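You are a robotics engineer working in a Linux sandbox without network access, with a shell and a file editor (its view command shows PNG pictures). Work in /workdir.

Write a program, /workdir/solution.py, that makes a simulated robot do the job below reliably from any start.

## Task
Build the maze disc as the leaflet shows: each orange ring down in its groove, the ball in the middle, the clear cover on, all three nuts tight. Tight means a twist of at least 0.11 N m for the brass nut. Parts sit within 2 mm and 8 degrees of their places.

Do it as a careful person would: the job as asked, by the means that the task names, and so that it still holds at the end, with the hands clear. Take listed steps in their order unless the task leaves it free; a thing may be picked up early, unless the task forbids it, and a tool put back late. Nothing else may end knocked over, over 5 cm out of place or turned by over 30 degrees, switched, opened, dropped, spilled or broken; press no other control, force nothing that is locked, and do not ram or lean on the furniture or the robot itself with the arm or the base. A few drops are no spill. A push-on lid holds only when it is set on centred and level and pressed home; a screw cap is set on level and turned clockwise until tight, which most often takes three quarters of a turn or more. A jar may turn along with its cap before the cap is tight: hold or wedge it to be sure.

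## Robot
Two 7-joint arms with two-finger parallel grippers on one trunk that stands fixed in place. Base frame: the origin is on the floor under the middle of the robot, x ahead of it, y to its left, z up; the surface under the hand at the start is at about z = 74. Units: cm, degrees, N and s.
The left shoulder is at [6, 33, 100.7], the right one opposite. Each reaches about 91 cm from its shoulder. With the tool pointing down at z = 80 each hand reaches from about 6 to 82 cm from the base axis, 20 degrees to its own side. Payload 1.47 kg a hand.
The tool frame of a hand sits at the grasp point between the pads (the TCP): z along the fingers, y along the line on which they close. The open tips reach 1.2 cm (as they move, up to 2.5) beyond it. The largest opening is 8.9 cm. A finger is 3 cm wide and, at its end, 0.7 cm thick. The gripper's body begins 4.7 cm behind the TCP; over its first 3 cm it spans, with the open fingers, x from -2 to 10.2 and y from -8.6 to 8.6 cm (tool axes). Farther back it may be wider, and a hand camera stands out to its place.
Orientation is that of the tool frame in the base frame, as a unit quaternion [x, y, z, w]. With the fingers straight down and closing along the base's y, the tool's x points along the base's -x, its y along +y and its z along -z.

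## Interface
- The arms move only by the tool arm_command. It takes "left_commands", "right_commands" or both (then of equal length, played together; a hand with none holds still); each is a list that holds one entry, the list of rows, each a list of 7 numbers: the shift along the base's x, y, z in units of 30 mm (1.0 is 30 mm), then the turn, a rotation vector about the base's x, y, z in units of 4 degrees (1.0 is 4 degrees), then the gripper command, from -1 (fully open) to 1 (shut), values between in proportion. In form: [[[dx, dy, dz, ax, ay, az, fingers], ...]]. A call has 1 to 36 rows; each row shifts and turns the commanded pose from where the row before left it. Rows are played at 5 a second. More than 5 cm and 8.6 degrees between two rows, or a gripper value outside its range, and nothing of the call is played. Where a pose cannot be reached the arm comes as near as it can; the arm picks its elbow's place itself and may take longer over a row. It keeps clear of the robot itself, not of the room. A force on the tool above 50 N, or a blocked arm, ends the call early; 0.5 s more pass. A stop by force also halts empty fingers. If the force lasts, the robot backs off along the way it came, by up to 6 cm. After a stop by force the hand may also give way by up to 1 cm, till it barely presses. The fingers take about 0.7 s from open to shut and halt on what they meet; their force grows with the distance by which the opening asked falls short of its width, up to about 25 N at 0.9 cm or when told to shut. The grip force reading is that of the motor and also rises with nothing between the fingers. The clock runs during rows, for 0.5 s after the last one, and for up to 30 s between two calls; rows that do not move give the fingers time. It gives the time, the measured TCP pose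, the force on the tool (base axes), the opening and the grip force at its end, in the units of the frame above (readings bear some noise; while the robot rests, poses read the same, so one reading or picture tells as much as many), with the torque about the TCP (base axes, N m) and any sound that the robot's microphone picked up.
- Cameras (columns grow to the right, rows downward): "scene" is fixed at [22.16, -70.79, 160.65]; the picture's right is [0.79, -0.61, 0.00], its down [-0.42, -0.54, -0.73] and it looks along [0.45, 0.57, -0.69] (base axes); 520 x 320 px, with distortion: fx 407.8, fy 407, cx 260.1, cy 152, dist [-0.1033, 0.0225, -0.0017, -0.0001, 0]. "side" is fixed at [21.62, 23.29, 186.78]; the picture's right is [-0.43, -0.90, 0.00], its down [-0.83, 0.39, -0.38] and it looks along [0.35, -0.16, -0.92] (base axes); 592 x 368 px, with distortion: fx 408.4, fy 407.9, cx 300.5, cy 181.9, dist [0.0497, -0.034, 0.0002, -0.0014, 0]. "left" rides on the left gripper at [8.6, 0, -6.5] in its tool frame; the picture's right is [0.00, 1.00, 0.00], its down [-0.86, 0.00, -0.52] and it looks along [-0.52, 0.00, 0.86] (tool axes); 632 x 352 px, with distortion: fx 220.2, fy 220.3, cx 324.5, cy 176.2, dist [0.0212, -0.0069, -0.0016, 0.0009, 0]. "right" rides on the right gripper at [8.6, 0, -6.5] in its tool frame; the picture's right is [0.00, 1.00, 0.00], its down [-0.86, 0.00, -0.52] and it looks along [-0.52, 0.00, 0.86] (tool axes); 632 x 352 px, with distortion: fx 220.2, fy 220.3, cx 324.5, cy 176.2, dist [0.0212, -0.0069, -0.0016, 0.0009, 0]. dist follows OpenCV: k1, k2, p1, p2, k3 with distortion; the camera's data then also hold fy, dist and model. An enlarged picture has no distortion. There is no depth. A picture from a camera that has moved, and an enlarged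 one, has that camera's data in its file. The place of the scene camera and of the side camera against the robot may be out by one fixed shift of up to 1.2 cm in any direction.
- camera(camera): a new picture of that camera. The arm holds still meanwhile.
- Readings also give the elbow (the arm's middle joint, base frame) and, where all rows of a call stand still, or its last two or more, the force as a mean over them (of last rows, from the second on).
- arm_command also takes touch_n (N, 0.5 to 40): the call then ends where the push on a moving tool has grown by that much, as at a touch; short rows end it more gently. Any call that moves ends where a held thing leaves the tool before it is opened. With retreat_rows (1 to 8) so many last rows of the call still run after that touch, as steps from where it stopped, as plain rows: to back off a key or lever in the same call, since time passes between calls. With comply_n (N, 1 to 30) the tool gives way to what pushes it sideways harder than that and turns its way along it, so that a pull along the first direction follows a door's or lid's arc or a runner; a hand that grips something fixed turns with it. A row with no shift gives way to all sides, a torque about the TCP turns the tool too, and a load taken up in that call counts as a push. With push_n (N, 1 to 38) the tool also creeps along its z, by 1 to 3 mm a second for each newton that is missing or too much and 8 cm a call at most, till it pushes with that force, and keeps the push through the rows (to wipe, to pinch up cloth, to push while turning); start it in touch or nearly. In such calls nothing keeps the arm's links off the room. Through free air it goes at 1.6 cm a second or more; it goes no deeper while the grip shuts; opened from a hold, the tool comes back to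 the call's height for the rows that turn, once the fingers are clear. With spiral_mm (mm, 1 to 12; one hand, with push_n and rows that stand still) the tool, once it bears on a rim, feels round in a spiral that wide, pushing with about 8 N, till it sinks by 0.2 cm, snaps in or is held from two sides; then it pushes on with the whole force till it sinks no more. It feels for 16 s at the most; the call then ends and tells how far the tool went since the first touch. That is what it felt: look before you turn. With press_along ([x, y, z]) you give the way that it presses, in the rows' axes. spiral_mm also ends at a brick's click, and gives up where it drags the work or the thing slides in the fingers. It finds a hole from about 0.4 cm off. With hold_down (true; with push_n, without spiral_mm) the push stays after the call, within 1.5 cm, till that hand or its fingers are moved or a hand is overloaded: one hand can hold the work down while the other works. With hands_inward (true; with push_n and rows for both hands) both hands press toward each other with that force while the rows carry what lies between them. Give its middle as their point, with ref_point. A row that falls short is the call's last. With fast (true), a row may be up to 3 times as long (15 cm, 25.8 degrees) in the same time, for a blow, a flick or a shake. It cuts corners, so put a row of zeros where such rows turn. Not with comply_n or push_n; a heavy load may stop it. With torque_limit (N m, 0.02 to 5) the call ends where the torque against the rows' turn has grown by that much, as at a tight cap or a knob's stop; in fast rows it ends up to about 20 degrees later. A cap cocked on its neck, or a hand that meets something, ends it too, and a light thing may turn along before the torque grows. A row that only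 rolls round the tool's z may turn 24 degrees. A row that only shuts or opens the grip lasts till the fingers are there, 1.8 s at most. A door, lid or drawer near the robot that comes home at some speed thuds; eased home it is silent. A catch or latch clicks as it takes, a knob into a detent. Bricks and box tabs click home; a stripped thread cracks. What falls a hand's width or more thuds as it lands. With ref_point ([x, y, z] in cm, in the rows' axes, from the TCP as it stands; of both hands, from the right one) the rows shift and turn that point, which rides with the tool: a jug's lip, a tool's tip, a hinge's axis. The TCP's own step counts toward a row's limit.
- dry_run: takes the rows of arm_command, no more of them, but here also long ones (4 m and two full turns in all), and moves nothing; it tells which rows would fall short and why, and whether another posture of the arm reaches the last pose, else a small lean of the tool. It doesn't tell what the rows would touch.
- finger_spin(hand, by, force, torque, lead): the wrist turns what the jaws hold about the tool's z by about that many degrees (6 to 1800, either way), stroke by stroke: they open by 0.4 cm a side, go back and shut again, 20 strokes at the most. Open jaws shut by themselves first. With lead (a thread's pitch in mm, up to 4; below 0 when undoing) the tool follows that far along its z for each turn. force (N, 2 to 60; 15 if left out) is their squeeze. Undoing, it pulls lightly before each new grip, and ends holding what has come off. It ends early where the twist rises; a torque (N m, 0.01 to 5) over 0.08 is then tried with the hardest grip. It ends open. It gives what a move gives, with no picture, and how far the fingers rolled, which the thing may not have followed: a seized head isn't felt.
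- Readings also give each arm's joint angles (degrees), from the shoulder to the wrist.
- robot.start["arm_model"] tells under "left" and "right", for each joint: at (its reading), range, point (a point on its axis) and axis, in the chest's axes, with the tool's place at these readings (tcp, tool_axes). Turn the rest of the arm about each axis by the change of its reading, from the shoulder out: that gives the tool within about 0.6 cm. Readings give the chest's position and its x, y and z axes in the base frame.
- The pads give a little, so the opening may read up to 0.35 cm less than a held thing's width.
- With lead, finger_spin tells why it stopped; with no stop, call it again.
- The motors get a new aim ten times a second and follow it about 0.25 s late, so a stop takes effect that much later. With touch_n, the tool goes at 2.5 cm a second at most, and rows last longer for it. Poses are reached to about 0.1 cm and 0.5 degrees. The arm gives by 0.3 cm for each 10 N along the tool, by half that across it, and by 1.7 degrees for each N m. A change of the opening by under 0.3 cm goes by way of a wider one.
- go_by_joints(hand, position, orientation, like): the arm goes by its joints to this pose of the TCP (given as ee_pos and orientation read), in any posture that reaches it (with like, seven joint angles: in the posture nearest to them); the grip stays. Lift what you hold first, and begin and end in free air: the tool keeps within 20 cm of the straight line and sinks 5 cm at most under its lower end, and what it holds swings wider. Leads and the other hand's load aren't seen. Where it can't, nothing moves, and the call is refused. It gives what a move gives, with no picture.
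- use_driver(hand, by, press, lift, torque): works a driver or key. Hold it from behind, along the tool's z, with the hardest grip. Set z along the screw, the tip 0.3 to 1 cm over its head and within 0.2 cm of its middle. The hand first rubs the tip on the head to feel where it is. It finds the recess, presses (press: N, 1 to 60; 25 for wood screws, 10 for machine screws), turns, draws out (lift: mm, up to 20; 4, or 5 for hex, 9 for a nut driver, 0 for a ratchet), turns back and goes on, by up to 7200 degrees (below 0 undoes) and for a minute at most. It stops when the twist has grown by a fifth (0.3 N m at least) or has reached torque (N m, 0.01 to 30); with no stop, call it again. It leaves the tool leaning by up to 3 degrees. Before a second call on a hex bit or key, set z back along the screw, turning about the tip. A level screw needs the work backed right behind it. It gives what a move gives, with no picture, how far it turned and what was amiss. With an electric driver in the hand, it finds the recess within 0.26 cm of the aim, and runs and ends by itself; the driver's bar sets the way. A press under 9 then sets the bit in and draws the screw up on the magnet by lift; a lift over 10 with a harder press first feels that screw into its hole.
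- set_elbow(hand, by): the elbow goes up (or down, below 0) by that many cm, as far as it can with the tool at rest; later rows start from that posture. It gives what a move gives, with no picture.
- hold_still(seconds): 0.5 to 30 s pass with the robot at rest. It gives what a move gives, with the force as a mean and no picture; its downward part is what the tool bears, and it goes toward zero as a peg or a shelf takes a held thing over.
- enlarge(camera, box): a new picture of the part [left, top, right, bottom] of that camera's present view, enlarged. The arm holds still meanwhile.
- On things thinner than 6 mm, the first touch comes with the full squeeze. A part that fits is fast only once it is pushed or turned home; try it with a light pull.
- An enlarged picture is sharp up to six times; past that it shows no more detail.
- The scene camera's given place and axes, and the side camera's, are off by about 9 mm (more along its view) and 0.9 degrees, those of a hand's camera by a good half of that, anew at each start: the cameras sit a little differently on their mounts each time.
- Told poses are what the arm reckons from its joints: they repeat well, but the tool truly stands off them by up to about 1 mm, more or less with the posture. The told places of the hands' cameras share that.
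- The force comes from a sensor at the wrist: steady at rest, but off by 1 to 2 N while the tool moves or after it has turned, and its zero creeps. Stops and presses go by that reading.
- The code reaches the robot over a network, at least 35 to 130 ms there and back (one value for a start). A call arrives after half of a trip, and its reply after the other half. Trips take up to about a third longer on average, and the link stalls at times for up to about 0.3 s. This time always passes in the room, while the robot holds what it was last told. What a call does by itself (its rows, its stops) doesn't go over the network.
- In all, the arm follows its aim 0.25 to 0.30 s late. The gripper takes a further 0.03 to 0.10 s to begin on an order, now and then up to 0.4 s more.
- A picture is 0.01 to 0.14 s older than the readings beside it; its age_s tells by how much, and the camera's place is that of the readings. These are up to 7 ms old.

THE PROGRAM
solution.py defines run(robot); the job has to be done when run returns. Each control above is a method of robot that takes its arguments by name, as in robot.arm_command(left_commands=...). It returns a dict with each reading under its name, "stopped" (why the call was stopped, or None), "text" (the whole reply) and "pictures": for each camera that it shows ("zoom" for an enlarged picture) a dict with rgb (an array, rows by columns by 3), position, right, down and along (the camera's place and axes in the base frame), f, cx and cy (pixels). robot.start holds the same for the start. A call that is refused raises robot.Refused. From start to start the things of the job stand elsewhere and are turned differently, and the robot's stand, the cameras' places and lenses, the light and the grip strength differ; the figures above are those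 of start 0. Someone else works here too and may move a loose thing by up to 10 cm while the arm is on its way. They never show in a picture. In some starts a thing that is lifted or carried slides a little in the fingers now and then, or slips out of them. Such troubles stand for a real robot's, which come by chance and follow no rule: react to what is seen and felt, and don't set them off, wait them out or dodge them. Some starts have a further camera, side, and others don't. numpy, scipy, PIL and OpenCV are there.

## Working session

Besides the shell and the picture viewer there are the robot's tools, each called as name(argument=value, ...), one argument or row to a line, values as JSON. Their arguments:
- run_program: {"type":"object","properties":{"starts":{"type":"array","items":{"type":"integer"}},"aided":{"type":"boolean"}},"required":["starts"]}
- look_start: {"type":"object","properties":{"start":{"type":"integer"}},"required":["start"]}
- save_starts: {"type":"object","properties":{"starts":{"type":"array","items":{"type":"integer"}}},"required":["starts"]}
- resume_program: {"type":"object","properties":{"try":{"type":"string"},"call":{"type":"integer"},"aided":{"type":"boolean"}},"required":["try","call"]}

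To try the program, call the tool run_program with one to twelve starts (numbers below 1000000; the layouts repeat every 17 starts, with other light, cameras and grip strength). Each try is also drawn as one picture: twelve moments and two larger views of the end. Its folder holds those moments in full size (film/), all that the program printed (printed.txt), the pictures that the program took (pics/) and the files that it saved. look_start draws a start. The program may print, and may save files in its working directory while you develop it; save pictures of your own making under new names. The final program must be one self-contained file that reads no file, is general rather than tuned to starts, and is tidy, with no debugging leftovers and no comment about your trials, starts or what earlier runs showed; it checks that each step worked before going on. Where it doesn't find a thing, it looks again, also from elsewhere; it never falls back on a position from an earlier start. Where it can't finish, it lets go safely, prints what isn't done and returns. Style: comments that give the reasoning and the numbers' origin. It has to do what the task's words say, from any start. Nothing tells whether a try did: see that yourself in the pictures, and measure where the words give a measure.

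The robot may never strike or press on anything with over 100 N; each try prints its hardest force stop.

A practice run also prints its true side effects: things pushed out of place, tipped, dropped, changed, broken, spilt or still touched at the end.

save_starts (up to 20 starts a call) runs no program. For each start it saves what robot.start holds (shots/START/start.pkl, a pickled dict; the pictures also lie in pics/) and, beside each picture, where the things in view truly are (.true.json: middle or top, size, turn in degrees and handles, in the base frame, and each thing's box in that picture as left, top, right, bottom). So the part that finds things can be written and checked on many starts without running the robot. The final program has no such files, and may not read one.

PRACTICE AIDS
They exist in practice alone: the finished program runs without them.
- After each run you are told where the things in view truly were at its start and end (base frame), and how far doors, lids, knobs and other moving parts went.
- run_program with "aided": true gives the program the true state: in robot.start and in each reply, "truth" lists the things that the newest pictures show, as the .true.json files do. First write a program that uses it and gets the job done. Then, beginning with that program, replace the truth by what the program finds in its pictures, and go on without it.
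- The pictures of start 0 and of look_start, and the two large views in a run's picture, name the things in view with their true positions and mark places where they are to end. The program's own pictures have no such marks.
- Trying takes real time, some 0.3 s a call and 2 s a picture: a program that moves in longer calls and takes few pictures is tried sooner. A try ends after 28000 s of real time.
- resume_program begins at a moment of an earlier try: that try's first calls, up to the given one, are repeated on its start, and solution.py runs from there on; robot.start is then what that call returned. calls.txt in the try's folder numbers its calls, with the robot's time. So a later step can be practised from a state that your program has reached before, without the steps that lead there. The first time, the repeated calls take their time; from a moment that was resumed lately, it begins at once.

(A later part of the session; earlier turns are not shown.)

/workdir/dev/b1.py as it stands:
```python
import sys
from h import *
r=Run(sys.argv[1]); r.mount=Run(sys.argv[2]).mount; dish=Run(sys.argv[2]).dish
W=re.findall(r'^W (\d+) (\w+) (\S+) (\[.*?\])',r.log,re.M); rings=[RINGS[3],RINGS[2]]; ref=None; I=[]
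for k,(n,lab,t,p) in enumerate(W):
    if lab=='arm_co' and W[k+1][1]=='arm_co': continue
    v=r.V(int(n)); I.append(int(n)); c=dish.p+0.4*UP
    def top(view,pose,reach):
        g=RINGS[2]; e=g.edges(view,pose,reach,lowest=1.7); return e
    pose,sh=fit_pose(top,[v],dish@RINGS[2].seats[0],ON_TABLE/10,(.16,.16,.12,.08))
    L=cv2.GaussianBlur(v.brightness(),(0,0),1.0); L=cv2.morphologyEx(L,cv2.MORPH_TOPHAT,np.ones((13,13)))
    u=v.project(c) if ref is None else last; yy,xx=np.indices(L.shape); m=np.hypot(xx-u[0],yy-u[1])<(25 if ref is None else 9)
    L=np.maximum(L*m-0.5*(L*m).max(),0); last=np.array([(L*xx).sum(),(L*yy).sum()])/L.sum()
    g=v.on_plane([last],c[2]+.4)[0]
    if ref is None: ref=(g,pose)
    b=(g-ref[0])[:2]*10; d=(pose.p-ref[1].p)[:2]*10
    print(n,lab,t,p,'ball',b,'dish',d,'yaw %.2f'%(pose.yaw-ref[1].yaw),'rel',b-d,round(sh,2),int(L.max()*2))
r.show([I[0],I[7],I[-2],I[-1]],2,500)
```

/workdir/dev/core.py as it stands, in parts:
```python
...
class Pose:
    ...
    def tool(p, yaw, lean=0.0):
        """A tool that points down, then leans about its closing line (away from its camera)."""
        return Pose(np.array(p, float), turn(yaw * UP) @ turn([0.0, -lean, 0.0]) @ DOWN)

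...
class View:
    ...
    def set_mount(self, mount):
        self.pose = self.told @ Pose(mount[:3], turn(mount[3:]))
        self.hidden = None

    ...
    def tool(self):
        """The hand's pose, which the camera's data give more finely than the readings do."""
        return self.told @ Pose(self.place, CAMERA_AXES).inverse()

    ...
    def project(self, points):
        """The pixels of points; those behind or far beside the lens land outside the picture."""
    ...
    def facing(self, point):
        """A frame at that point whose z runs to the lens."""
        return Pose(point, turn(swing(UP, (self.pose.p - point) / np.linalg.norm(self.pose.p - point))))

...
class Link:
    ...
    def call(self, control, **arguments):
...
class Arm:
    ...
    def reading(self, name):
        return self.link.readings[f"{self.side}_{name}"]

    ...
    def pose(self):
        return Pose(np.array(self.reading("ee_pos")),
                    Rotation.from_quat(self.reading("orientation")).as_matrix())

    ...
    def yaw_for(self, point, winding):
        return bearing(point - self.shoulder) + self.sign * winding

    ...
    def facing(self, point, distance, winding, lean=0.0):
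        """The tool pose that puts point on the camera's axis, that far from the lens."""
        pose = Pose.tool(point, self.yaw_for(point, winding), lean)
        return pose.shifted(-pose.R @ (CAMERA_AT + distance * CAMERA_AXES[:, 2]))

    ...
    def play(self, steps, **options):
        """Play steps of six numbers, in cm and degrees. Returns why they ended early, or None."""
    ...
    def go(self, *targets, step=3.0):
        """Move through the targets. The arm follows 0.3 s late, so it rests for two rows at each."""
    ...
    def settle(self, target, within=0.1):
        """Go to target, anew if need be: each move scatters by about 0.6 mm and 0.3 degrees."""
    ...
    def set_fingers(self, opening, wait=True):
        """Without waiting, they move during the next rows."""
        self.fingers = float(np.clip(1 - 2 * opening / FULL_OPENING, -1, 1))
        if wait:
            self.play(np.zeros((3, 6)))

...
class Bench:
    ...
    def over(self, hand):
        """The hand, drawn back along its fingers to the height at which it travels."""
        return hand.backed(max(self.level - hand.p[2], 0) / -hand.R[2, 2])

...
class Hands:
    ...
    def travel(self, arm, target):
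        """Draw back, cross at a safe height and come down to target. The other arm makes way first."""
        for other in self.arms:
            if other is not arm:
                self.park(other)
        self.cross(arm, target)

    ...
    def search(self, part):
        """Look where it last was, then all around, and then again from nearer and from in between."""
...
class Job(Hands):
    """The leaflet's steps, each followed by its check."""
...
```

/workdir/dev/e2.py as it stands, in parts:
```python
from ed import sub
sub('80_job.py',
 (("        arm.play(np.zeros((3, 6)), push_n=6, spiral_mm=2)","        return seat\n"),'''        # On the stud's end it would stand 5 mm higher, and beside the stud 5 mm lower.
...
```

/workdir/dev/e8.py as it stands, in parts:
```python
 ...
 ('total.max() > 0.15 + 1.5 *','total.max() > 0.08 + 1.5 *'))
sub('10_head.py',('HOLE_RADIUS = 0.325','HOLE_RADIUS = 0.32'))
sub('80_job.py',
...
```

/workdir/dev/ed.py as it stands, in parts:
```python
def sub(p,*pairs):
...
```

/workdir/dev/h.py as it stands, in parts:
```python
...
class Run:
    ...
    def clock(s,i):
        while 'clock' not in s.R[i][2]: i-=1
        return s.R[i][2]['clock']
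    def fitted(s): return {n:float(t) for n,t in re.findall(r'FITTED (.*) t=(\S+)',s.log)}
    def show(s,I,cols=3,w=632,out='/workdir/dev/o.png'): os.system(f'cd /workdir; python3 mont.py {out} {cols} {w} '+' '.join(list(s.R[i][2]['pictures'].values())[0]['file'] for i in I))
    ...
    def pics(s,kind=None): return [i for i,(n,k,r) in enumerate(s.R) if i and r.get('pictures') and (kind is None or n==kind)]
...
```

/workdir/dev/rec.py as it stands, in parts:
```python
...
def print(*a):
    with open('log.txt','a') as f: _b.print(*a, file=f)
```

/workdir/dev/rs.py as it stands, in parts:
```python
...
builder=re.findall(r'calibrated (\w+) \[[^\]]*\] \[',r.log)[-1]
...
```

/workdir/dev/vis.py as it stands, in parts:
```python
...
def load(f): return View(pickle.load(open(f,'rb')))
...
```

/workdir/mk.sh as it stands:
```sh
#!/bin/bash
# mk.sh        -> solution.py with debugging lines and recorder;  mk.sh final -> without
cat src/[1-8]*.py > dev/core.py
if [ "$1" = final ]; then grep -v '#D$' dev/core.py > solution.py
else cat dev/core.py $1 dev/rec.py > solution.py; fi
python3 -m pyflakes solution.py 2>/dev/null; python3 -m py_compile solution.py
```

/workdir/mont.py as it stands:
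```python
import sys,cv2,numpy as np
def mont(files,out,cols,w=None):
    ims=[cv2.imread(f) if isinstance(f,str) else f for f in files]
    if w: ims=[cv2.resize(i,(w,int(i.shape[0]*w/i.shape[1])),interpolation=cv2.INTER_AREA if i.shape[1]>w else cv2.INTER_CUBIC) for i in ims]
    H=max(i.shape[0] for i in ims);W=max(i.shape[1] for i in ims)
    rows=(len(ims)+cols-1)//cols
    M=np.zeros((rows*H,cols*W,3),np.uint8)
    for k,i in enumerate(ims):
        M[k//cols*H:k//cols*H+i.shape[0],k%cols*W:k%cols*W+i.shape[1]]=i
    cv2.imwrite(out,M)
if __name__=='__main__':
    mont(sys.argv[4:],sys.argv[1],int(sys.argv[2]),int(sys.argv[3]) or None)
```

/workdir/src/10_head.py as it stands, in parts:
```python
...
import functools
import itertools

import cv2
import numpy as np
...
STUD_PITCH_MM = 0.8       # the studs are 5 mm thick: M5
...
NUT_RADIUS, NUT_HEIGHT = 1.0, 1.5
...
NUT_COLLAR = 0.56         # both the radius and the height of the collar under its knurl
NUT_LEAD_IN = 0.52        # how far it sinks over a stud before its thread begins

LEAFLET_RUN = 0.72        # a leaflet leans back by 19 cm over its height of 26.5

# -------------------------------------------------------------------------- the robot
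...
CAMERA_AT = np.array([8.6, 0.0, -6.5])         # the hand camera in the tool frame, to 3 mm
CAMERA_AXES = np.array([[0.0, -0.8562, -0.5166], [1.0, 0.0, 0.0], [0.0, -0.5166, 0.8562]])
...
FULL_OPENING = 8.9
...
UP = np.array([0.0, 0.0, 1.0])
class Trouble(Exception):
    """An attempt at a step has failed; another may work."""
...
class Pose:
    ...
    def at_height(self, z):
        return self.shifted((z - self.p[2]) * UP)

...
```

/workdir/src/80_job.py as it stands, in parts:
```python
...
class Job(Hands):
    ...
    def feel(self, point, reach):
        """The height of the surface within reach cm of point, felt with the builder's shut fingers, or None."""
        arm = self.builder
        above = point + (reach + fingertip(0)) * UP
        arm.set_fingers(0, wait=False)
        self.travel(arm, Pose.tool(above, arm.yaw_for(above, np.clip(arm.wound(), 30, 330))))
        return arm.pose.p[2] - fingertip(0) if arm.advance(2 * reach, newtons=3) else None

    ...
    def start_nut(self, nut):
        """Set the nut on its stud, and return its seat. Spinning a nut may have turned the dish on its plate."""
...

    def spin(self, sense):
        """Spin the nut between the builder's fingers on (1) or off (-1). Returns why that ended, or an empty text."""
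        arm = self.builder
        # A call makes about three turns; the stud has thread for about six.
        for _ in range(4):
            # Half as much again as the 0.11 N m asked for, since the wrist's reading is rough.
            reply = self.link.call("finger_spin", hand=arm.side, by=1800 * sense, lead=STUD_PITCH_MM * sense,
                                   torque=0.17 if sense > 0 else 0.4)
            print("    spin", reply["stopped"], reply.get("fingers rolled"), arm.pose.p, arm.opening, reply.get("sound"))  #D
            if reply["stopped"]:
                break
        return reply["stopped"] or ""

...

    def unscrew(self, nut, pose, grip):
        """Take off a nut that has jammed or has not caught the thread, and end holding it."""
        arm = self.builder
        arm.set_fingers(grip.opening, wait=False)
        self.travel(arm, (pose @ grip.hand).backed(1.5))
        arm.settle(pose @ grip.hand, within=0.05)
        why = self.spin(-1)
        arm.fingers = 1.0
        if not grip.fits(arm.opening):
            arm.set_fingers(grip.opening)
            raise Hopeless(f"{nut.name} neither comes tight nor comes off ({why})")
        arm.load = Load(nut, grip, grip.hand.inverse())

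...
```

```bash
cd /workdir/dev && python3 b1.py 037_start99 034_start99 2>&1 | cut -c1-170; grep "^W" ../runs/037_start99/log.txt | awk 'NR==1||NR%6==0' | cut -c1-220; cat rec.py
```

```text
33 post 582.5 [39.95, 64.91, 100.7] ball [0. 0.] dish [0. 0.] yaw 0.00 rel [0. 0.] 1.0 157
63 arm_co 617.3 [69.93, 21.96, 80.71] ball [-0.06 -0.08] dish [-0.06 -0.03] yaw 0.00 rel [ 0.   -0.06] 0.99 162
65 finger 645.0 [69.87, 21.95, 80.81] ball [-0.55  0.21] dish [-0.5   0.24] yaw 0.06 rel [-0.05 -0.03] 0.98 159
67 finger 680.5 [69.78, 21.97, 80.86] ball [-1.15  0.46] dish [-0.9   0.21] yaw -0.05 rel [-0.25  0.25] 0.98 157
69 finger 708.9 [69.78, 22.01, 80.91] ball [-1.25  0.69] dish [-0.89  0.14] yaw -0.12 rel [-0.36  0.55] 0.98 159
71 finger 736.1 [69.82, 22.03, 80.96] ball [-1.15  0.7 ] dish [-0.73  0.26] yaw -0.13 rel [-0.41  0.44] 0.98 159
73 finger 776.7 [69.82, 22.07, 80.89] ball [-1.04  0.97] dish [-0.46  0.67] yaw 0.11 rel [-0.57  0.3 ] 0.98 160
75 finger 801.3 [69.83, 22.06, 80.91] ball [-0.93  1.15] dish [-0.35  0.83] yaw 0.17 rel [-0.58  0.32] 0.99 159
112 arm_co 839.5 [55.67, 30.18, 80.75] ball [-1.05  1.  ] dish [-0.51  0.78] yaw 0.30 rel [-0.54  0.22] 0.99 147
114 finger 866.8 [55.65, 30.1, 80.75] ball [-1.14  1.12] dish [-0.6   0.88] yaw 0.39 rel [-0.54  0.25] 0.99 158
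116 finger 894.5 [55.57, 30.04, 80.89] ball [-1.36  1.07] dish [-0.8   0.85] yaw 0.51 rel [-0.56  0.22] 1.0 158
118 finger 922.0 [55.56, 30.06, 80.96] ball [-1.47  1.15] dish [-0.68  0.84] yaw 0.81 rel [-0.79  0.31] 0.99 159
120 finger 949.0 [55.52, 30.06, 81.04] ball [-1.78  1.22] dish [-1.02  0.75] yaw 0.97 rel [-0.76  0.46] 0.99 160
122 finger 991.6 [55.43, 30.06, 81.01] ball [-1.9   1.08] dish [-1.11  0.66] yaw 1.13 rel [-0.79  0.42] 0.99 158
124 finger 1029.4 [55.47, 30.07, 80.83] ball [-1.6   1.29] dish [-0.6   0.71] yaw 1.17 rel [-1.    0.58] 0.99 160
132 arm_co 1035.9 [55.65, 30.23, 81.15] ball [-1.59  1.28] dish [-0.59  0.71] yaw 1.16 rel [-1.    0.58] 0.99 161
170 post 1267.7 [39.98, 64.98, 100.64] ball [-3.01  1.23] dish [-1.52  0.59] yaw 0.02 rel [-1.49  0.64] 1.0 155
W 33 post 582.5 [39.95, 64.91, 100.7] [0.0, 0.1, -0.3] [([60.6, 21.9], 120.0), ([60.5, 22.0], -90.0)]
W 53 arm_co 609.9 [69.95, 22.02, 81.47] [0.0, 0.1, -0.4] [([60.6, 21.9], 120.0), ([60.5, 22.0], -90.0)]
W 65 finger 645.0 [69.87, 21.95, 80.81] [0.4, 0.2, -0.5] [([60.5, 22.0], 120.0), ([60.5, 22.0], -90.0)]
W 77 arm_co 802.6 [69.83, 22.06, 80.91] [0.1, -0.1, -0.1] [([60.5, 22.1], 121.0), ([60.5, 22.1], -90.0)]
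W 98 arm_co 829.9 [55.68, 30.18, 81.46] [0.2, -0.3, 0.2] [([60.5, 22.1], 121.0), ([60.5, 22.1], -90.0)]
W 110 arm_co 836.4 [55.75, 30.15, 81.56] [0.0, -0.5, 0.1] [([60.5, 22.1], 121.0), ([60.5, 22.1], -90.0)]
W 122 finger 991.6 [55.43, 30.06, 81.01] [0.7, -0.1, -1.3] [([60.4, 22.1], 122.0), ([60.4, 22.0], -89.0)]
W 170 post 1267.7 [39.98, 64.98, 100.64] [-0.4, 0.0, 0.6] [([60.3, 22.1], 122.0), ([60.4, 22.0], -90.0)]


# ======================= development wrapper (not part of the solution)
import pickle as _pk, time as _time
np.set_printoptions(precision=2, suppress=True, linewidth=160)
class _Rec:
    def __init__(s, robot):
        s._r = robot; s.start = robot.start; s.Refused = robot.Refused; s._n = 0
        s._f = open('rec.pkl', 'wb'); s._dump('start', {}, robot.start)
    def _dump(s, name, kw, r):
        r = dict(r)
        if 'pictures' in r:
            r['pictures'] = {k: {**p, 'rgb': cv2.imencode('.png', p['rgb'], [cv2.IMWRITE_PNG_COMPRESSION, 1])[1] if name == 'start' else None} for k, p in r['pictures'].items()}
        _pk.dump((name, kw, r), s._f); s._f.flush()
    def __getattr__(s, name):
        fn = getattr(s._r, name)
        def call(**kw):
            r = fn(**kw); s._n += 1; s._dump(name, kw, r); return r
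        return call
_run = run
def run(robot):
    _run(_Rec(robot))
import builtins as _b
def print(*a):
    with open('log.txt','a') as f: _b.print(*a, file=f)
```

```bash
cd /workdir && cat dev/ed.py; grep -n "finger_spin" runs/037_start99/calls.txt | head -8 | cut -c1-220; cd dev && python3 - <<'E'
from h import *
r=Run('034_start103')
for n,k,x in r.R:
    if n=='finger_spin': print(k, x['left_ee_pos'], x['left_joint angles'][6], x['left_wrist_torque'], x['left_ft_force'], x['left_finger_gap'], {a:b for a,b in x.items() if not a.startswith(('left','right','chest','text','pict'))})
print([x['text'] for n,k,x in r.R if n=='finger_spin'][7][:900])
E
grep -n "def fingertip" -A6 ../src/*.py; grep -n "def grip_at" -A16 ../src/*.py
```

```text
def sub(p,*pairs):
    p='/workdir/src/'+p; s=open(p).read()
    for a,b in pairs:
        if isinstance(a,tuple):
            i=s.index(a[0]); j=s.index(a[1],i) if a[1] else len(s); s=s[:i]+b+s[j:]
        else:
            assert s.count(a)==1,(p,s.count(a),a); s=s.replace(a,b)
    open(p,'w').write(s)
335:335 645.0 s finger_spin
337:337 680.5 s finger_spin
339:339 708.9 s finger_spin
341:341 736.1 s finger_spin
343:343 776.7 s finger_spin
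345:345 801.3 s finger_spin
384:384 866.8 s finger_spin
386:386 894.5 s finger_spin
{'hand': 'left', 'by': 1800, 'lead': 0.8, 'torque': 0.17} [69.96, 2.09, 80.72] -160.4 [-0.34, -0.67, -0.05] [-3.8, 2.6, 2.1] 3.08 {'stopped': None, 'clock': 685.3, 'fingers rolled': 1140.0, 'strokes': 7}
{'hand': 'left', 'by': 1800, 'lead': 0.8, 'torque': 0.17} [69.94, 2.1, 80.56] -142.4 [-0.3, -0.57, -0.05] [-3.2, 2.3, 1.9] 2.95 {'stopped': None, 'clock': 773.1, 'fingers rolled': 1085.0, 'strokes': 9}
{'hand': 'left', 'by': 1800, 'lead': 0.8, 'torque': 0.17} [69.97, 2.11, 80.56] -4.9 [0.05, -0.03, 0.0] [-0.2, -0.4, 0.3] 3.0 {'stopped': 'the twist at the wrist rose to the torque asked for', 'clock': 794.3, 'fingers rolled': 29.0, 'strokes': 2}
{'hand': 'left', 'by': 1800, 'lead': 0.8, 'torque': 0.17} [55.7, 10.12, 80.71] -172.8 [-0.62, -0.76, -0.09] [-4.4, 4.5, 2.0] 2.95 {'stopped': None, 'clock': 919.2, 'fingers rolled': 1090.0, 'strokes': 7}
{'hand': 'left', 'by': 1800, 'lead': 0.8, 'torque': 0.17} [55.58, 10.08, 80.65] -172.1 [-0.62, -0.76, -0.09] [-4.4, 4.5, 1.6] 2.95 {'stopped': None, 'clock': 987.7, 'fingers rolled': 1080.0, 'strokes': 7}
{'hand': 'left', 'by': 1800, 'lead': 0.8, 'torque': 0.17} [55.56, 10.09, 80.63] -30.2 [-0.11, -0.04, -0.01] [-0.2, 0.8, -0.3] 3.0 {'stopped': 'the twist at the wrist rose to the torque asked for', 'clock': 1008.0, 'fingers rolled': 17.0, 'strokes': 2}
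{'hand': 'left', 'by': 1800, 'lead': 0.8, 'torque': 0.17} [55.82, -6.21, 80.73] -157.4 [-0.56, -0.74, -0.06] [-4.2, 4.1, 2.5] 2.95 {'stopped': None, 'clock': 1108.6, 'fingers rolled': 1100.0, 'strokes': 7}
{'hand': 'left', 'by': 1800, 'lead': 0.8, 'torque': 0.17} [55.86, -6.17, 80.68] -137.4 [-0.43, -0.69, -0.06] [-3.9, 3.2, 2.3] 2.95 {'stopped': 'it turns too hard, or the strokes slip, at about 0.15 N m', 'clock': 1185.0, 'fingers rolled': 1040.0, 'strokes': 8}
{'hand': 'left', 'by': -1800, 'lead': -0.8, 'torque': 0.4} [55.73, -6.18, 80.48] 169.9 [0.18, 0.23, 0.01] [1.3, -1.3, -0.5] 3.08 {'stopped': None, 'clock': 1276.0, 'fingers rolled': -880.0, 'strokes': 6}
{'hand': 'left', 'by': -1800, 'lead': -0.8, 'torque': 0.4} [55.65, -6.16, 80.63] 161.9 [0.29, 0.26, 0.03] [1.4, -2.1, -0.6] 2.95 {'stopped': None, 'clock': 1350.1, 'fingers rolled': -890.0, 'strokes': 6}
{'hand': 'left', 'by': -1800, 'lead': -0.8, 'torque': 0.4} [55.79, -6.18, 81.4] 163.0 [0.25, 0.33, 0.03] [1.9, -1.8, -0.6] 1.92 {'stopped': 'it has come off its thread and is still held', 'clock': 1394.1, 'fingers rolled': -540.0, 'strokes': 4}
{'hand': 'left', 'by': 1800, 'lead': 0.8, 'torque': 0.17} [55.73, -6.13, 80.88] -159.2 [-0.47, -0.84, -0.06] [-4.9, 3.5, 1.7] 2.95 {'stopped': None, 'clock': 1499.2, 'fingers rolled': 1100.0, 'strokes': 7}
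{'hand': 'left', 'by': 1800, 'lead': 0.8, 'torque': 0.17} [55.62, -6.13, 80.92] -159.5 [-0.52, -0.82, -0.07] [-4.7, 3.8, 2.0] 3.08 {'stopped': None, 'clock': 1567.8, 'fingers rolled': 1080.0, 'strokes': 7}
{'hand': 'left', 'by': 1800, 'lead': 0.8, 'torque': 0.17} [55.54, -6.16, 80.91] -93.9 [-0.24, -0.49, -0.04] [-2.9, 1.7, 0.9] 3.0 {'stopped': 'the twist at the wrist rose to the torque asked for', 'clock': 1600.7, 'fingers rolled': 86.0, 'strokes': 4}
clock: 1185.0
left_ee_pos: [55.86, -6.17, 80.68]
left_orientation: [0.116, 0.993, -0.005, 0.007]
left_ft_force: [-3.9, 3.2, 2.3]
left_mean force: [-3.86, 3.15, 2.23]
left_wrist_torque: [-0.43, -0.69, -0.06]
left_finger_gap: 2.95
left_grip_force: 0.2
left_joint angles: [11.2, 47.9, 37.2, 83.8, -31.9, 58.0, -137.4]
left_elbow: [29.5, 25.08, 117.21]
right_ee_pos: [40.02, -65.0, 100.71]
right_orientation: [0.597, 0.802, 0.001, -0.001]
right_ft_force: [-2.0, 1.5, 1.0]
right_mean force: [-1.9, 1.47, 0.92]
right_wrist_torque: [-0.23, -0.34, -0.09]
right_finger_gap: 2.56
right_grip_force: 0.1
right_joint angles: [-10.0, -2.0, -32.8, 112.2, -1.1, 69.7, -149.2]
right_elbow: [8.79, -36.4, 130.1]
chest position: [-0.0, -0.01, 100.7]
chest axes: [[1.0, 0.0, 0.0], [0.0, 1.0, 0.0], [0.0, 0.0, 1.0]]
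fingers rolled: 1040.0
strokes: 8
stopped: it turns too hard, or the strokes slip, at about 0.15 N m
../src/20_view.py:1:def fingertip(opening):
../src/20_view.py-2-    """How far the tips reach beyond the TCP: they swing on 5.5 cm links, 1.24 when fully open."""
../src/20_view.py-3-    return np.sqrt(5.5 ** 2 - (opening / 2 - 0.9) ** 2) - 2.96
../src/20_view.py-4-
../src/20_view.py-5-
../src/20_view.py-6-def finger_blocks(opening):
../src/20_view.py-7-    """The fingers as boxes in the tool frame: thin ends, thicker backs, and their links."""
../src/30_shapes.py:41:def grip_at(point, depth, yaw, lean, opening, width, cost=0.0, ground=0.0, aside=None):
../src/30_shapes.py-42-    """A grip whose pads hold point (in the part's frame) depth cm behind their tips, and aside cm along the tool's x.
../src/30_shapes.py-43-
../src/30_shapes.py-44-    A leaning finger's lower corner leads by up to 1.5 cm, half its width, times the lean's
../src/30_shapes.py-45-    sine; the point is then taken nearer to that corner, which stays 0.15 cm over ground.
../src/30_shapes.py-46-    """
../src/30_shapes.py-47-    sine, cosine = np.sin(np.radians(lean)), np.cos(np.radians(lean))
../src/30_shapes.py-48-    aside = np.clip(3 * sine, -0.8, 0.8) if aside is None else aside
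../src/30_shapes.py-49-    depth = min(depth, (point[2] - ground - 0.15 - 1.5 * abs(sine) + aside * sine) / cosine)
../src/30_shapes.py-50-    hand = Pose.tool(point, yaw, lean)
../src/30_shapes.py-51-    held = np.array([aside, 0.0, fingertip(width) - depth])
../src/30_shapes.py-52-    return Grip(hand.shifted(-hand.R @ held), lean, opening, width, cost + abs(lean) / 10)
../src/30_shapes.py-53-
../src/30_shapes.py-54-
../src/30_shapes.py-55-class Part:
../src/30_shapes.py-56-    """A loose part. Its frame has the origin in the middle of its foot.
../src/30_shapes.py-57-
```

```bash
cd /workdir/dev && python3 - <<'E'
from h import *
r=Run('037_start99')
prev=None
for n,k,x in r.R:
    if n=='finger_spin': print(prev['left_joint angles'][6],'->',x['left_joint angles'][6], x['left_ee_pos'], x['left_ft_force'], x['fingers rolled'], x['strokes'], round(x['clock']-prev['clock'],1), x['stopped'])
    if 'left_ee_pos' in x: prev=x
r=Run('034_start103')
D=np.array([[x['left_joint angles'][6],*x['left_ft_force']] for n,k,x in r.R if n=='arm_command' and abs(x['left_orientation'][2])<.02 and abs(x['left_orientation'][3])<.02])
for a in range(-180,180,30):
    m=(D[:,0]>=a)&(D[:,0]<a+30)
    if m.any(): print(a,m.sum(),np.median(D[m,1:],axis=0))
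E
```

```text
-29.0 -> -67.0 [69.87, 21.95, 80.81] [0.4, 0.2, -0.5] 400.0 4 27.7 None
-67.0 -> -76.3 [69.78, 21.97, 80.86] [0.4, 0.0, -0.5] 400.0 5 35.5 None
-76.3 -> -119.2 [69.78, 22.01, 80.91] [0.4, -0.3, -0.9] 400.0 4 28.4 None
-119.2 -> -158.1 [69.82, 22.03, 80.96] [0.6, 0.1, -1.3] 400.0 3 27.2 None
-158.1 -> -31.3 [69.82, 22.07, 80.89] [0.0, 0.0, -0.1] 400.0 4 40.6 None
-31.3 -> -0.3 [69.83, 22.06, 80.91] [-0.1, 0.0, -0.1] 191.0 4 24.6 the twist at the wrist rose to the torque asked for
-25.2 -> -58.3 [55.65, 30.1, 80.75] [0.3, 0.1, -0.1] 400.0 4 27.3 None
-58.3 -> -95.9 [55.57, 30.04, 80.89] [0.4, -0.1, -0.8] 400.0 4 27.7 None
-95.9 -> -132.9 [55.56, 30.06, 80.96] [0.7, 0.0, -0.9] 400.0 4 27.5 None
-132.9 -> -170.7 [55.52, 30.06, 81.04] [0.8, -0.1, -1.5] 400.0 3 27.0 None
-170.7 -> -169.3 [55.43, 30.06, 81.01] [0.7, -0.1, -1.3] 400.0 5 42.6 None
-169.3 -> -40.8 [55.47, 30.07, 80.83] [0.2, 0.3, 0.0] 215.0 4 37.8 the twist at the wrist rose to the torque asked for
28.2 -> -10.1 [55.76, 13.77, 80.8] [0.3, 0.1, -0.1] 400.0 4 28.0 None
-10.1 -> -48.0 [55.77, 13.72, 80.88] [0.3, -0.1, -0.4] 400.0 4 27.3 None
-48.0 -> -85.3 [55.76, 13.72, 80.93] [0.6, 0.1, -0.8] 400.0 4 28.4 None
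-85.3 -> -122.8 [55.79, 13.77, 80.97] [0.9, -0.3, -1.0] 400.0 4 27.6 None
-122.8 -> -159.2 [55.8, 13.75, 80.9] [1.1, -0.3, -1.8] 400.0 3 32.4 None
-159.2 -> -112.2 [55.75, 13.9, 80.84] [0.8, -0.1, -1.3] 138.0 3 27.8 the twist at the wrist rose to the torque asked for
-180 25 [-1.3  0.8  0.3]
-150 51 [-1.   1.1  0.5]
-120 12 [ 0.   -0.05  0.25]
-90 9 [-0.2  0.1  0. ]
-60 15 [-0.2  0.3  0. ]
-30 46 [ 0.   -0.1  -0.05]
0 45 [ 0.2 -0.1 -0.2]
30 48 [ 0.   0.  -0.1]
60 15 [ 0.2 -0.1 -0.1]
90 1 [ 2.7 -2.3 -1.6]
150 1 [ 1.5 -1.7 -0.7]
```

```bash
cd /workdir/dev && python3 - <<'E'
from ed import sub
sub('80_job.py',(("    def spin(self, sense):","    def unscrew("),'''    def spin(self, by, torque):
        """Spin the nut between the builder's fingers, clockwise by that much. Returns why that ended, or an empty text."""
        arm = self.builder
        reply = self.link.call("finger_spin", hand=arm.side, by=by, lead=STUD_PITCH_MM * float(np.sign(by)), torque=torque)
        print("    spin", reply["stopped"], reply.get("fingers rolled"), arm.pose.p, arm.opening, reply.get("sound"))  #D
        return reply["stopped"] or ""

    def run_down(self, seat, grip):
        """Spin the nut down to its seat, and return the twist that it has taken.

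        With each turn the hand drifts by up to a millimetre, so it is lined up anew: off the stud's axis it
        shakes the dish, which moves the ball, and higher up it holds less of the knurl.
        """
        arm, hand, twist = self.builder, seat @ grip.hand, 0.0
        start = arm.pose.p[2]
        # The stud has thread for about six turns. The rest are further tries, should the fingers slip.
        for turns in range(1, 11):
            why = self.spin(360, TWIST_AIM)
            arm.set_fingers(grip.opening, wait=False)
            slip = re.search(r"slip, at about ([\\d.]+) N m", why)
            twist = max(twist, float(slip[1]) if slip else TWIST_AIM * ("torque asked" in why))
            if twist >= (TWIST_NEEDED + TWIST_AIM) / 2 or (why and not slip):
                break
            arm.settle(hand.at_height(max(start - turns * STUD_PITCH_MM / 10, hand.p[2])), within=0.05)
        return twist

    def screw_on(self, nut):
        arm, bench = self.builder, self.bench
        seat = self.start_nut(nut)
        grip, arm.load, nut.pose = arm.load.grip, None, seat
        twist = self.run_down(seat, grip)
        arm.go(bench.over(arm.pose), step=1.0)
        top = self.feel(seat.p + NUT_HEIGHT * UP, 1.0)
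        print("    nut check", top and (top - seat.p[2] - NUT_HEIGHT) * 10, twist)  #D
        if top is None or top < bench.dish(nut.stud)[2] + 0.3:
            nut.missing = True
            raise Trouble(f"{nut.name} is not on its stud")
        # Felt heights are good to half a millimetre, and one turn less would leave it 0.8 mm higher.
        if twist < TWIST_NEEDED or top > seat.p[2] + NUT_HEIGHT + 0.12:
            self.unscrew(nut, seat.at_height(top - NUT_HEIGHT), grip)
            raise Trouble(f"{nut.name} did not come tight on the cover")
        nut.fitted = True

'''),
('''        why = self.spin(-1)
''','''        # A call undoes two and a half turns. It may take more twist than the nut was given.
        why = next(filter(None, (self.spin(-1800, 2.5 * TWIST_AIM) for _ in range(4))), "")
'''))
sub('10_head.py',("import itertools\n","import itertools\nimport re\n"),
("NUT_LEAD_IN = 0.52        # how far it sinks over a stud before its thread begins\n",
"""NUT_LEAD_IN = 0.52        # how far it sinks over a stud before its thread begins
TWIST_NEEDED = 0.11       # N m, from the task
TWIST_AIM = 0.17          # half as much again, since the wrist's reading is rough
"""))
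E
cat > x_obs.py <<'E'


def _observe(self,label):
    o=next(a for a in self.arms if a is not self.builder); o.set_fingers(FULL_OPENING,wait=False); c=self.bench.dish.p+0.4*UP
    if 'pose' not in _W: _W['pose']=o.facing(c,30,25,14)
    self.travel(o,_W['pose']); o.settle(_W['pose']); n=self.link.robot._n+1
    o.lens.told=o.pose@Pose(CAMERA_AT,CAMERA_AXES); o.lens.set_mount(o.mount); u,v=o.lens.project(c).round().astype(int).tolist()
    self.link.robot.enlarge(camera=o.side,box=[u-52,v-29,u+52,v+29])
    print('W',n,label,self.link.readings['clock'],self.builder.pose.p.tolist())
_W={}
def _after(name):
    f=getattr(Job,name)
    def g(self,part):
        f(self,part); _observe(self,part.name.replace(' ',''))
    setattr(Job,name,g)
_after('set_cover'); _after('screw_on')
E
python3 rs.py 034_start99 533.7 dev/x_obs.py
```

```text
resume 034_start99 call 271 fitted ['largest ring', 'large ring', 'small ring', 'smallest ring', 'ball']
```

resume_program(
  try="034_start99",
  call=271,
)

```text
start 99: the program ran to its end; ended at 1397 s after 263 calls; force stops 0; side effects: none; picture: runs/038_start99/film.png
truly, at the start (base frame, cm): smallest maze ring middle [46.4, -18.0, 74.9], turned -30.0 degrees; small maze ring middle [78.1, 60.8, 74.9], turned 103.0 degrees; large maze ring middle [81.3, -21.1, 74.9], turned 73.0 degrees; largest maze ring middle [59.0, -0.9, 74.9], turned 89.0 degrees; steel ball middle [68.4, -23.6, 74.6], turned 9.0 degrees; clear cover middle [55.4, 54.8, 75.6], turned -110.0 degrees; brass nut middle [75.2, 35.0, 74.7], turned 32.0 degrees; brass nut middle [66.5, 38.0, 74.7], turned 137.0 degrees; brass nut middle [72.3, 40.5, 74.7], turned 146.0 degrees; lamp module middle [56.0, 80.0, 76.1], turned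 -90.0 degrees
truly, at the end (base frame, cm): smallest maze ring middle [60.0, 21.8, 76.0], turned -91.0 degrees; small maze ring middle [60.5, 21.8, 76.0], turned -92.0 degrees; large maze ring middle [60.5, 22.3, 76.0], turned -92.0 degrees; largest maze ring middle [60.6, 21.9, 76.0], turned -92.0 degrees; steel ball middle [60.4, 22.0, 75.9], turned 122.0 degrees; clear cover middle [60.4, 22.0, 77.9], turned -92.0 degrees; brass nut middle [56.0, 30.3, 78.0], turned -58.0 degrees; brass nut middle [70.0, 21.7, 78.0], turned 35.0 degrees; brass nut middle [55.6, 13.9, 78.0], turned 76.0 degrees; lamp module middle [56.0, 80.0, 76.1], turned -90.0 degrees; tower pole middle [55.0, 90.0, 76.9], turned -90.0 degrees; peg carrier middle [40.5, -95.0, 78.5], turned -90.0 degrees; cover rest middle [55.4, 40.7, 74.6], turned -77.0 degrees; lamp module middle [67.0, 79.0, 76.1], turned -90.0 degrees; carrier rest middle [40.5, -95.0, 74.6], turned -90.0 degrees; pallet plate middle [55.5, -95.0, 76.7], turned -90.0 degrees
```

```bash
cd /workdir/dev && grep "spin\|nut check\|Trying\|FITTED\|built" ../runs/038_start99/log.txt | cut -c1-150; python3 b1.py 038_start99 034_start99 2>&1 | cut -c1-170
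```

```text
FITTED cover t=588.6
    spin None 360.0 [69.89 22.1  80.87] 3.09 None
    spin None 360.0 [69.95 21.91 80.7 ] 3.09 None
    spin None 360.0 [69.84 21.99 80.61] 3.09 None
    spin None 360.0 [69.84 22.   80.62] 3.09 None
    spin None 360.0 [69.87 21.98 80.47] 3.09 None
    spin None 360.0 [69.87 21.98 80.35] 3.09 None
    spin the twist at the wrist rose to the torque asked for 47.0 [69.81 21.94 80.3 ] 3.03 None
    nut check -0.558639865001993 0.17
FITTED nut 1 t=875.4
Trying again: the left hand did not get to its aim (stopped in row 8 (left hand): the held thing left the tool; the commanded pose is now the measured
    spin None 360.0 [55.72 30.17 80.67] 3.09 None
    spin None 360.0 [55.75 30.18 80.63] 3.09 None
    spin None 360.0 [55.71 30.17 80.52] 3.09 None
    spin None 360.0 [55.65 30.15 80.42] 3.09 None
    spin None 360.0 [55.62 30.15 80.29] 2.96 None
    spin None 360.0 [55.61 30.13 80.29] 2.96 None
    spin the twist at the wrist rose to the torque asked for 10.0 [55.72 30.18 80.19] 2.96 None
    nut check 0.04136013499802971 0.17
FITTED nut 2 t=1137.2
    spin None 360.0 [55.56 13.85 80.8 ] 3.09 None
    spin None 360.0 [55.52 13.87 80.72] 3.09 None
    spin None 360.0 [55.55 13.88 80.53] 3.09 None
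    spin None 360.0 [55.38 13.92 80.48] 3.09 None
    spin None 360.0 [55.39 13.95 80.46] 2.96 None
    spin None 360.0 [55.44 13.96 80.3 ] 2.96 None
    spin the twist at the wrist rose to the torque asked for 27.0 [55.71 14.   80.2 ] 2.96 None
    nut check -0.3586398650020328 0.17
FITTED nut 3 t=1387.7
The maze disc is built and its nuts are tight.
39 cover 588.6 [39.99, 64.91, 100.6] ball [0. 0.] dish [0. 0.] yaw 0.00 rel [0. 0.] 1.0 160
113 nut1 875.4 [40.05, 65.03, 100.76] ball [-0.78  0.76] dish [-0.33 -0.09] yaw -0.48 rel [-0.45  0.85] 1.0 153
189 nut2 1137.2 [39.98, 65.04, 100.75] ball [-1.06  0.9 ] dish [-0.3   0.45] yaw -0.29 rel [-0.76  0.45] 1.0 159
260 nut3 1387.7 [39.96, 64.97, 100.69] ball [-1.79  0.69] dish [-0.39 -0.26] yaw -1.65 rel [-1.4   0.94] 1.0 156
Traceback (most recent call last):
  File "/workdir/dev/b1.py", line 18, in <module>
    r.show([I[0],I[7],I[-2],I[-1]],2,500)
                 ~^^^
IndexError: list index out of range
```

```bash
cd /workdir/dev && cat h.py | head -60; python3 - <<'E'
from h import *
r=Run('034_start103')
t=r.fitted(); print(t)
I=[i for i in r.pics('enlarge') if t['smallest ring']-20<r.clock(i)<t['ball']+1]; print(I)
r.show([I[0],I[1],I[-2],I[-1]],2,632)
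E
```

```text
from rp import *
import core
from core import *
class Run:
    def __init__(s,d):
        s.d=d; s.R=records(d); L=open(f'/workdir/runs/{d}/log.txt').read()
        s.log=L; s.mount={'left':np.zeros(6),'right':np.zeros(6)}
        for side,x in re.findall(r'calibrated (\w+) \[([^\]]*)\]',L): s.mount[side]=np.array(x.split(),float)
        g=re.findall(r'calibrated (?:\w+ )?\[[^\]]*\] \[([^\]]*)\] (\S+)',L)
        if g: s.dish=Pose.level(np.array(g[-1][0].split(),float),float(g[-1][1]))
        m=[np.array(x.split(),float) for x in re.findall(r'calibrated \[([^\]]*)\]',L)]
        if len(m)>1: s.mount=dict(zip(('left','right'),m if [k['camera'] for n,k,r in s.R if n=='enlarge'][0]=='left' else m[::-1]))
        s.start=int(d.split('start')[1].split('_')[0])
    def V(s,i):
        side=s.R[i][1]['camera']; j=i
        while side+'_finger_gap' not in s.R[j][2]: j-=1
        v=View(pic(s.R[i][2]),s.mount[side],s.R[j][2][side+'_finger_gap']); v.side=side; return v
    def clock(s,i):
        while 'clock' not in s.R[i][2]: i-=1
        return s.R[i][2]['clock']
    def fitted(s): return {n:float(t) for n,t in re.findall(r'FITTED (.*) t=(\S+)',s.log)}
    def show(s,I,cols=3,w=632,out='/workdir/dev/o.png'): os.system(f'cd /workdir; python3 mont.py {out} {cols} {w} '+' '.join(list(s.R[i][2]['pictures'].values())[0]['file'] for i in I))
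    def calls(s,t0,t1,side='left'):
        for i,(n,k,r) in enumerate(s.R):
            if i and t0<=s.clock(i)<=t1:
                if 'left_ee_pos' not in r: print(i,n); continue
                rows=k.get(side+'_commands',[[]])[0]
                print(i,n[:6],r['clock'],len(rows),rows and round(rows[-1][6],2),{a:b for a,b in k.items() if a in('touch_n','push_n','spiral_mm')} or '',r[side+'_ee_pos'],r[side+'_finger_gap'],r[side+'_grip_force'],r[side+'_ft_force'],r.get('sound') or '',(r['stopped'] or '')[:70])
    def pics(s,kind=None): return [i for i,(n,k,r) in enumerate(s.R) if i and r.get('pictures') and (kind is None or n==kind)]
def overlay(v,e,pose,k=2):
    im=cv2.resize(bgr(v),None,fx=k,fy=k,interpolation=cv2.INTER_CUBIC)
    ok=abs(e.misfit(pose))<max(.05,.8/e.scale)
    dots(im,e.pixels[ok],(255,0,0),k); dots(im,e.pixels[~ok],(255,0,255),k); return im
def surveys():
    for d in sorted(glob.glob('/workdir/runs/01[12]_start*')):
        r=Run(os.path.basename(d)); r.notes=pickle.load(open(d+'/notes.pkl','rb')); yield r
{'largest ring': 199.9, 'large ring': 316.5, 'small ring': 368.0, 'smallest ring': 471.6, 'ball': 569.2, 'cover': 599.8, 'nut 1': 800.9, 'nut 2': 1014.6, 'nut 3': 1607.3}
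[228, 229, 230, 231, 233, 234, 235, 236, 246, 262, 268, 270, 282]
```

View /workdir/dev/o.png

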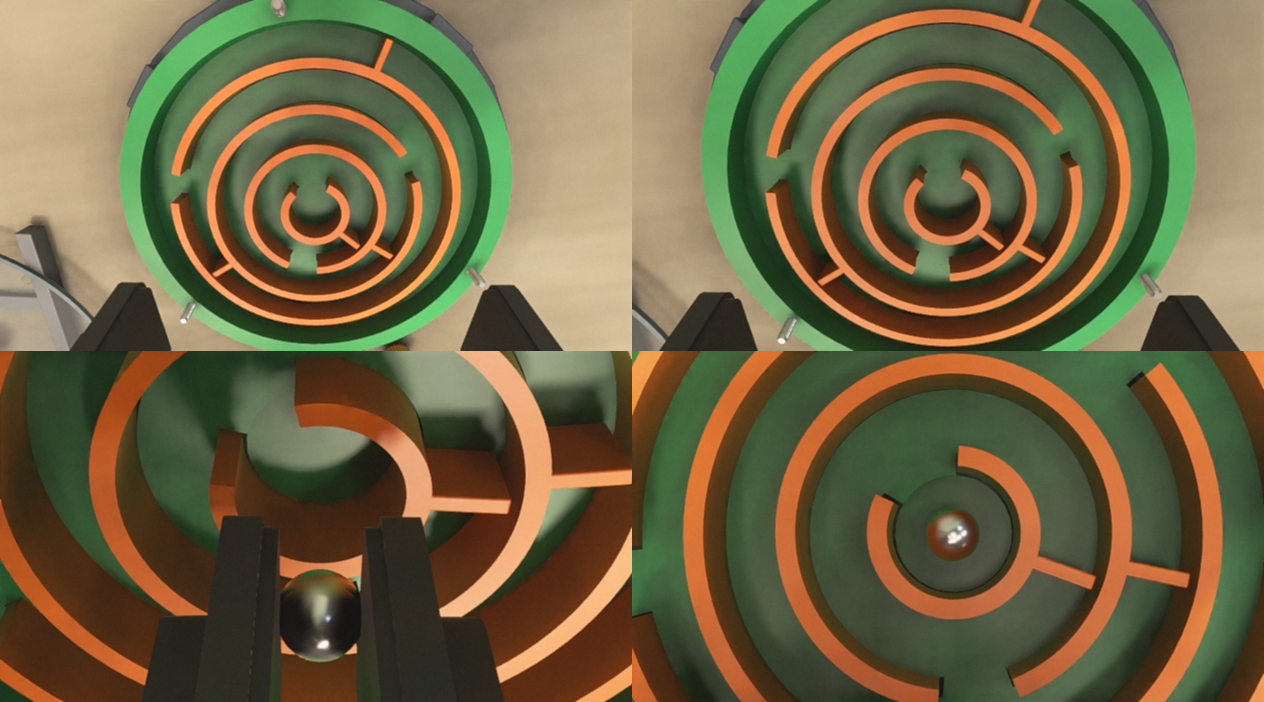

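```bash
cd /workdir/dev && cat > x_var.py <<'E'
_rd=Job.run_down; _spin0=Job.spin
def _spin(self,by,torque):
    extra={'force':5} if _W.get('m')=='F' and by>0 else {}
    reply=self.link.call("finger_spin",hand=self.builder.side,by=by,lead=STUD_PITCH_MM*float(np.sign(by)),torque=torque,**extra)
    print("    spin",reply["stopped"],reply.get("fingers rolled"),self.builder.pose.p,self.builder.opening)
    return reply["stopped"] or ""
Job.spin=_spin
def _run_down(self,seat,grip):
    arm,hand=self.builder,seat@grip.hand
    if 'k' not in _W: _W['k']=int(abs(self.link.robot.start['left_ee_pos'][0])*100)
    _W['k']+=1; m=_W['m']='AFB'[_W['k']%3]; print('METHOD',m)
    if m=='B':
        z=arm.pose.p[2]; self.spin(360,TWIST_AIM); z-=0.08; arm.set_fingers(2.75,wait=False)
        for _ in range(11):
            a=Pose.tool(hand.at_height(z).p,arm.yaw_for(hand.p,180+70*arm.sign)); z-=0.08*140/360
            b=Pose.tool(hand.at_height(z).p,arm.yaw_for(hand.p,180-70*arm.sign))
            arm.settle(a,within=0.06)
            for o in (2.4,2.05,1.7): arm.set_fingers(o,wait=False); arm.play(np.zeros((1,6)))
            f=arm.reading('grip_force'); arm.go(b)
            print('    stroke',arm.pose.p,arm.opening,f,arm.reading('wrist_torque'))
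            for o in (2.05,2.4,2.75): arm.set_fingers(o,wait=False); arm.play(np.zeros((1,6)))
        arm.settle(hand.at_height(z),within=0.05)
    return _rd(self,seat,grip)
Job.run_down=_run_down
E
cd .. && cat dev/x_obs.py dev/x_var.py > dev/x_both.py && ./mk.sh dev/x_both.py
```

```text
(no output)
```

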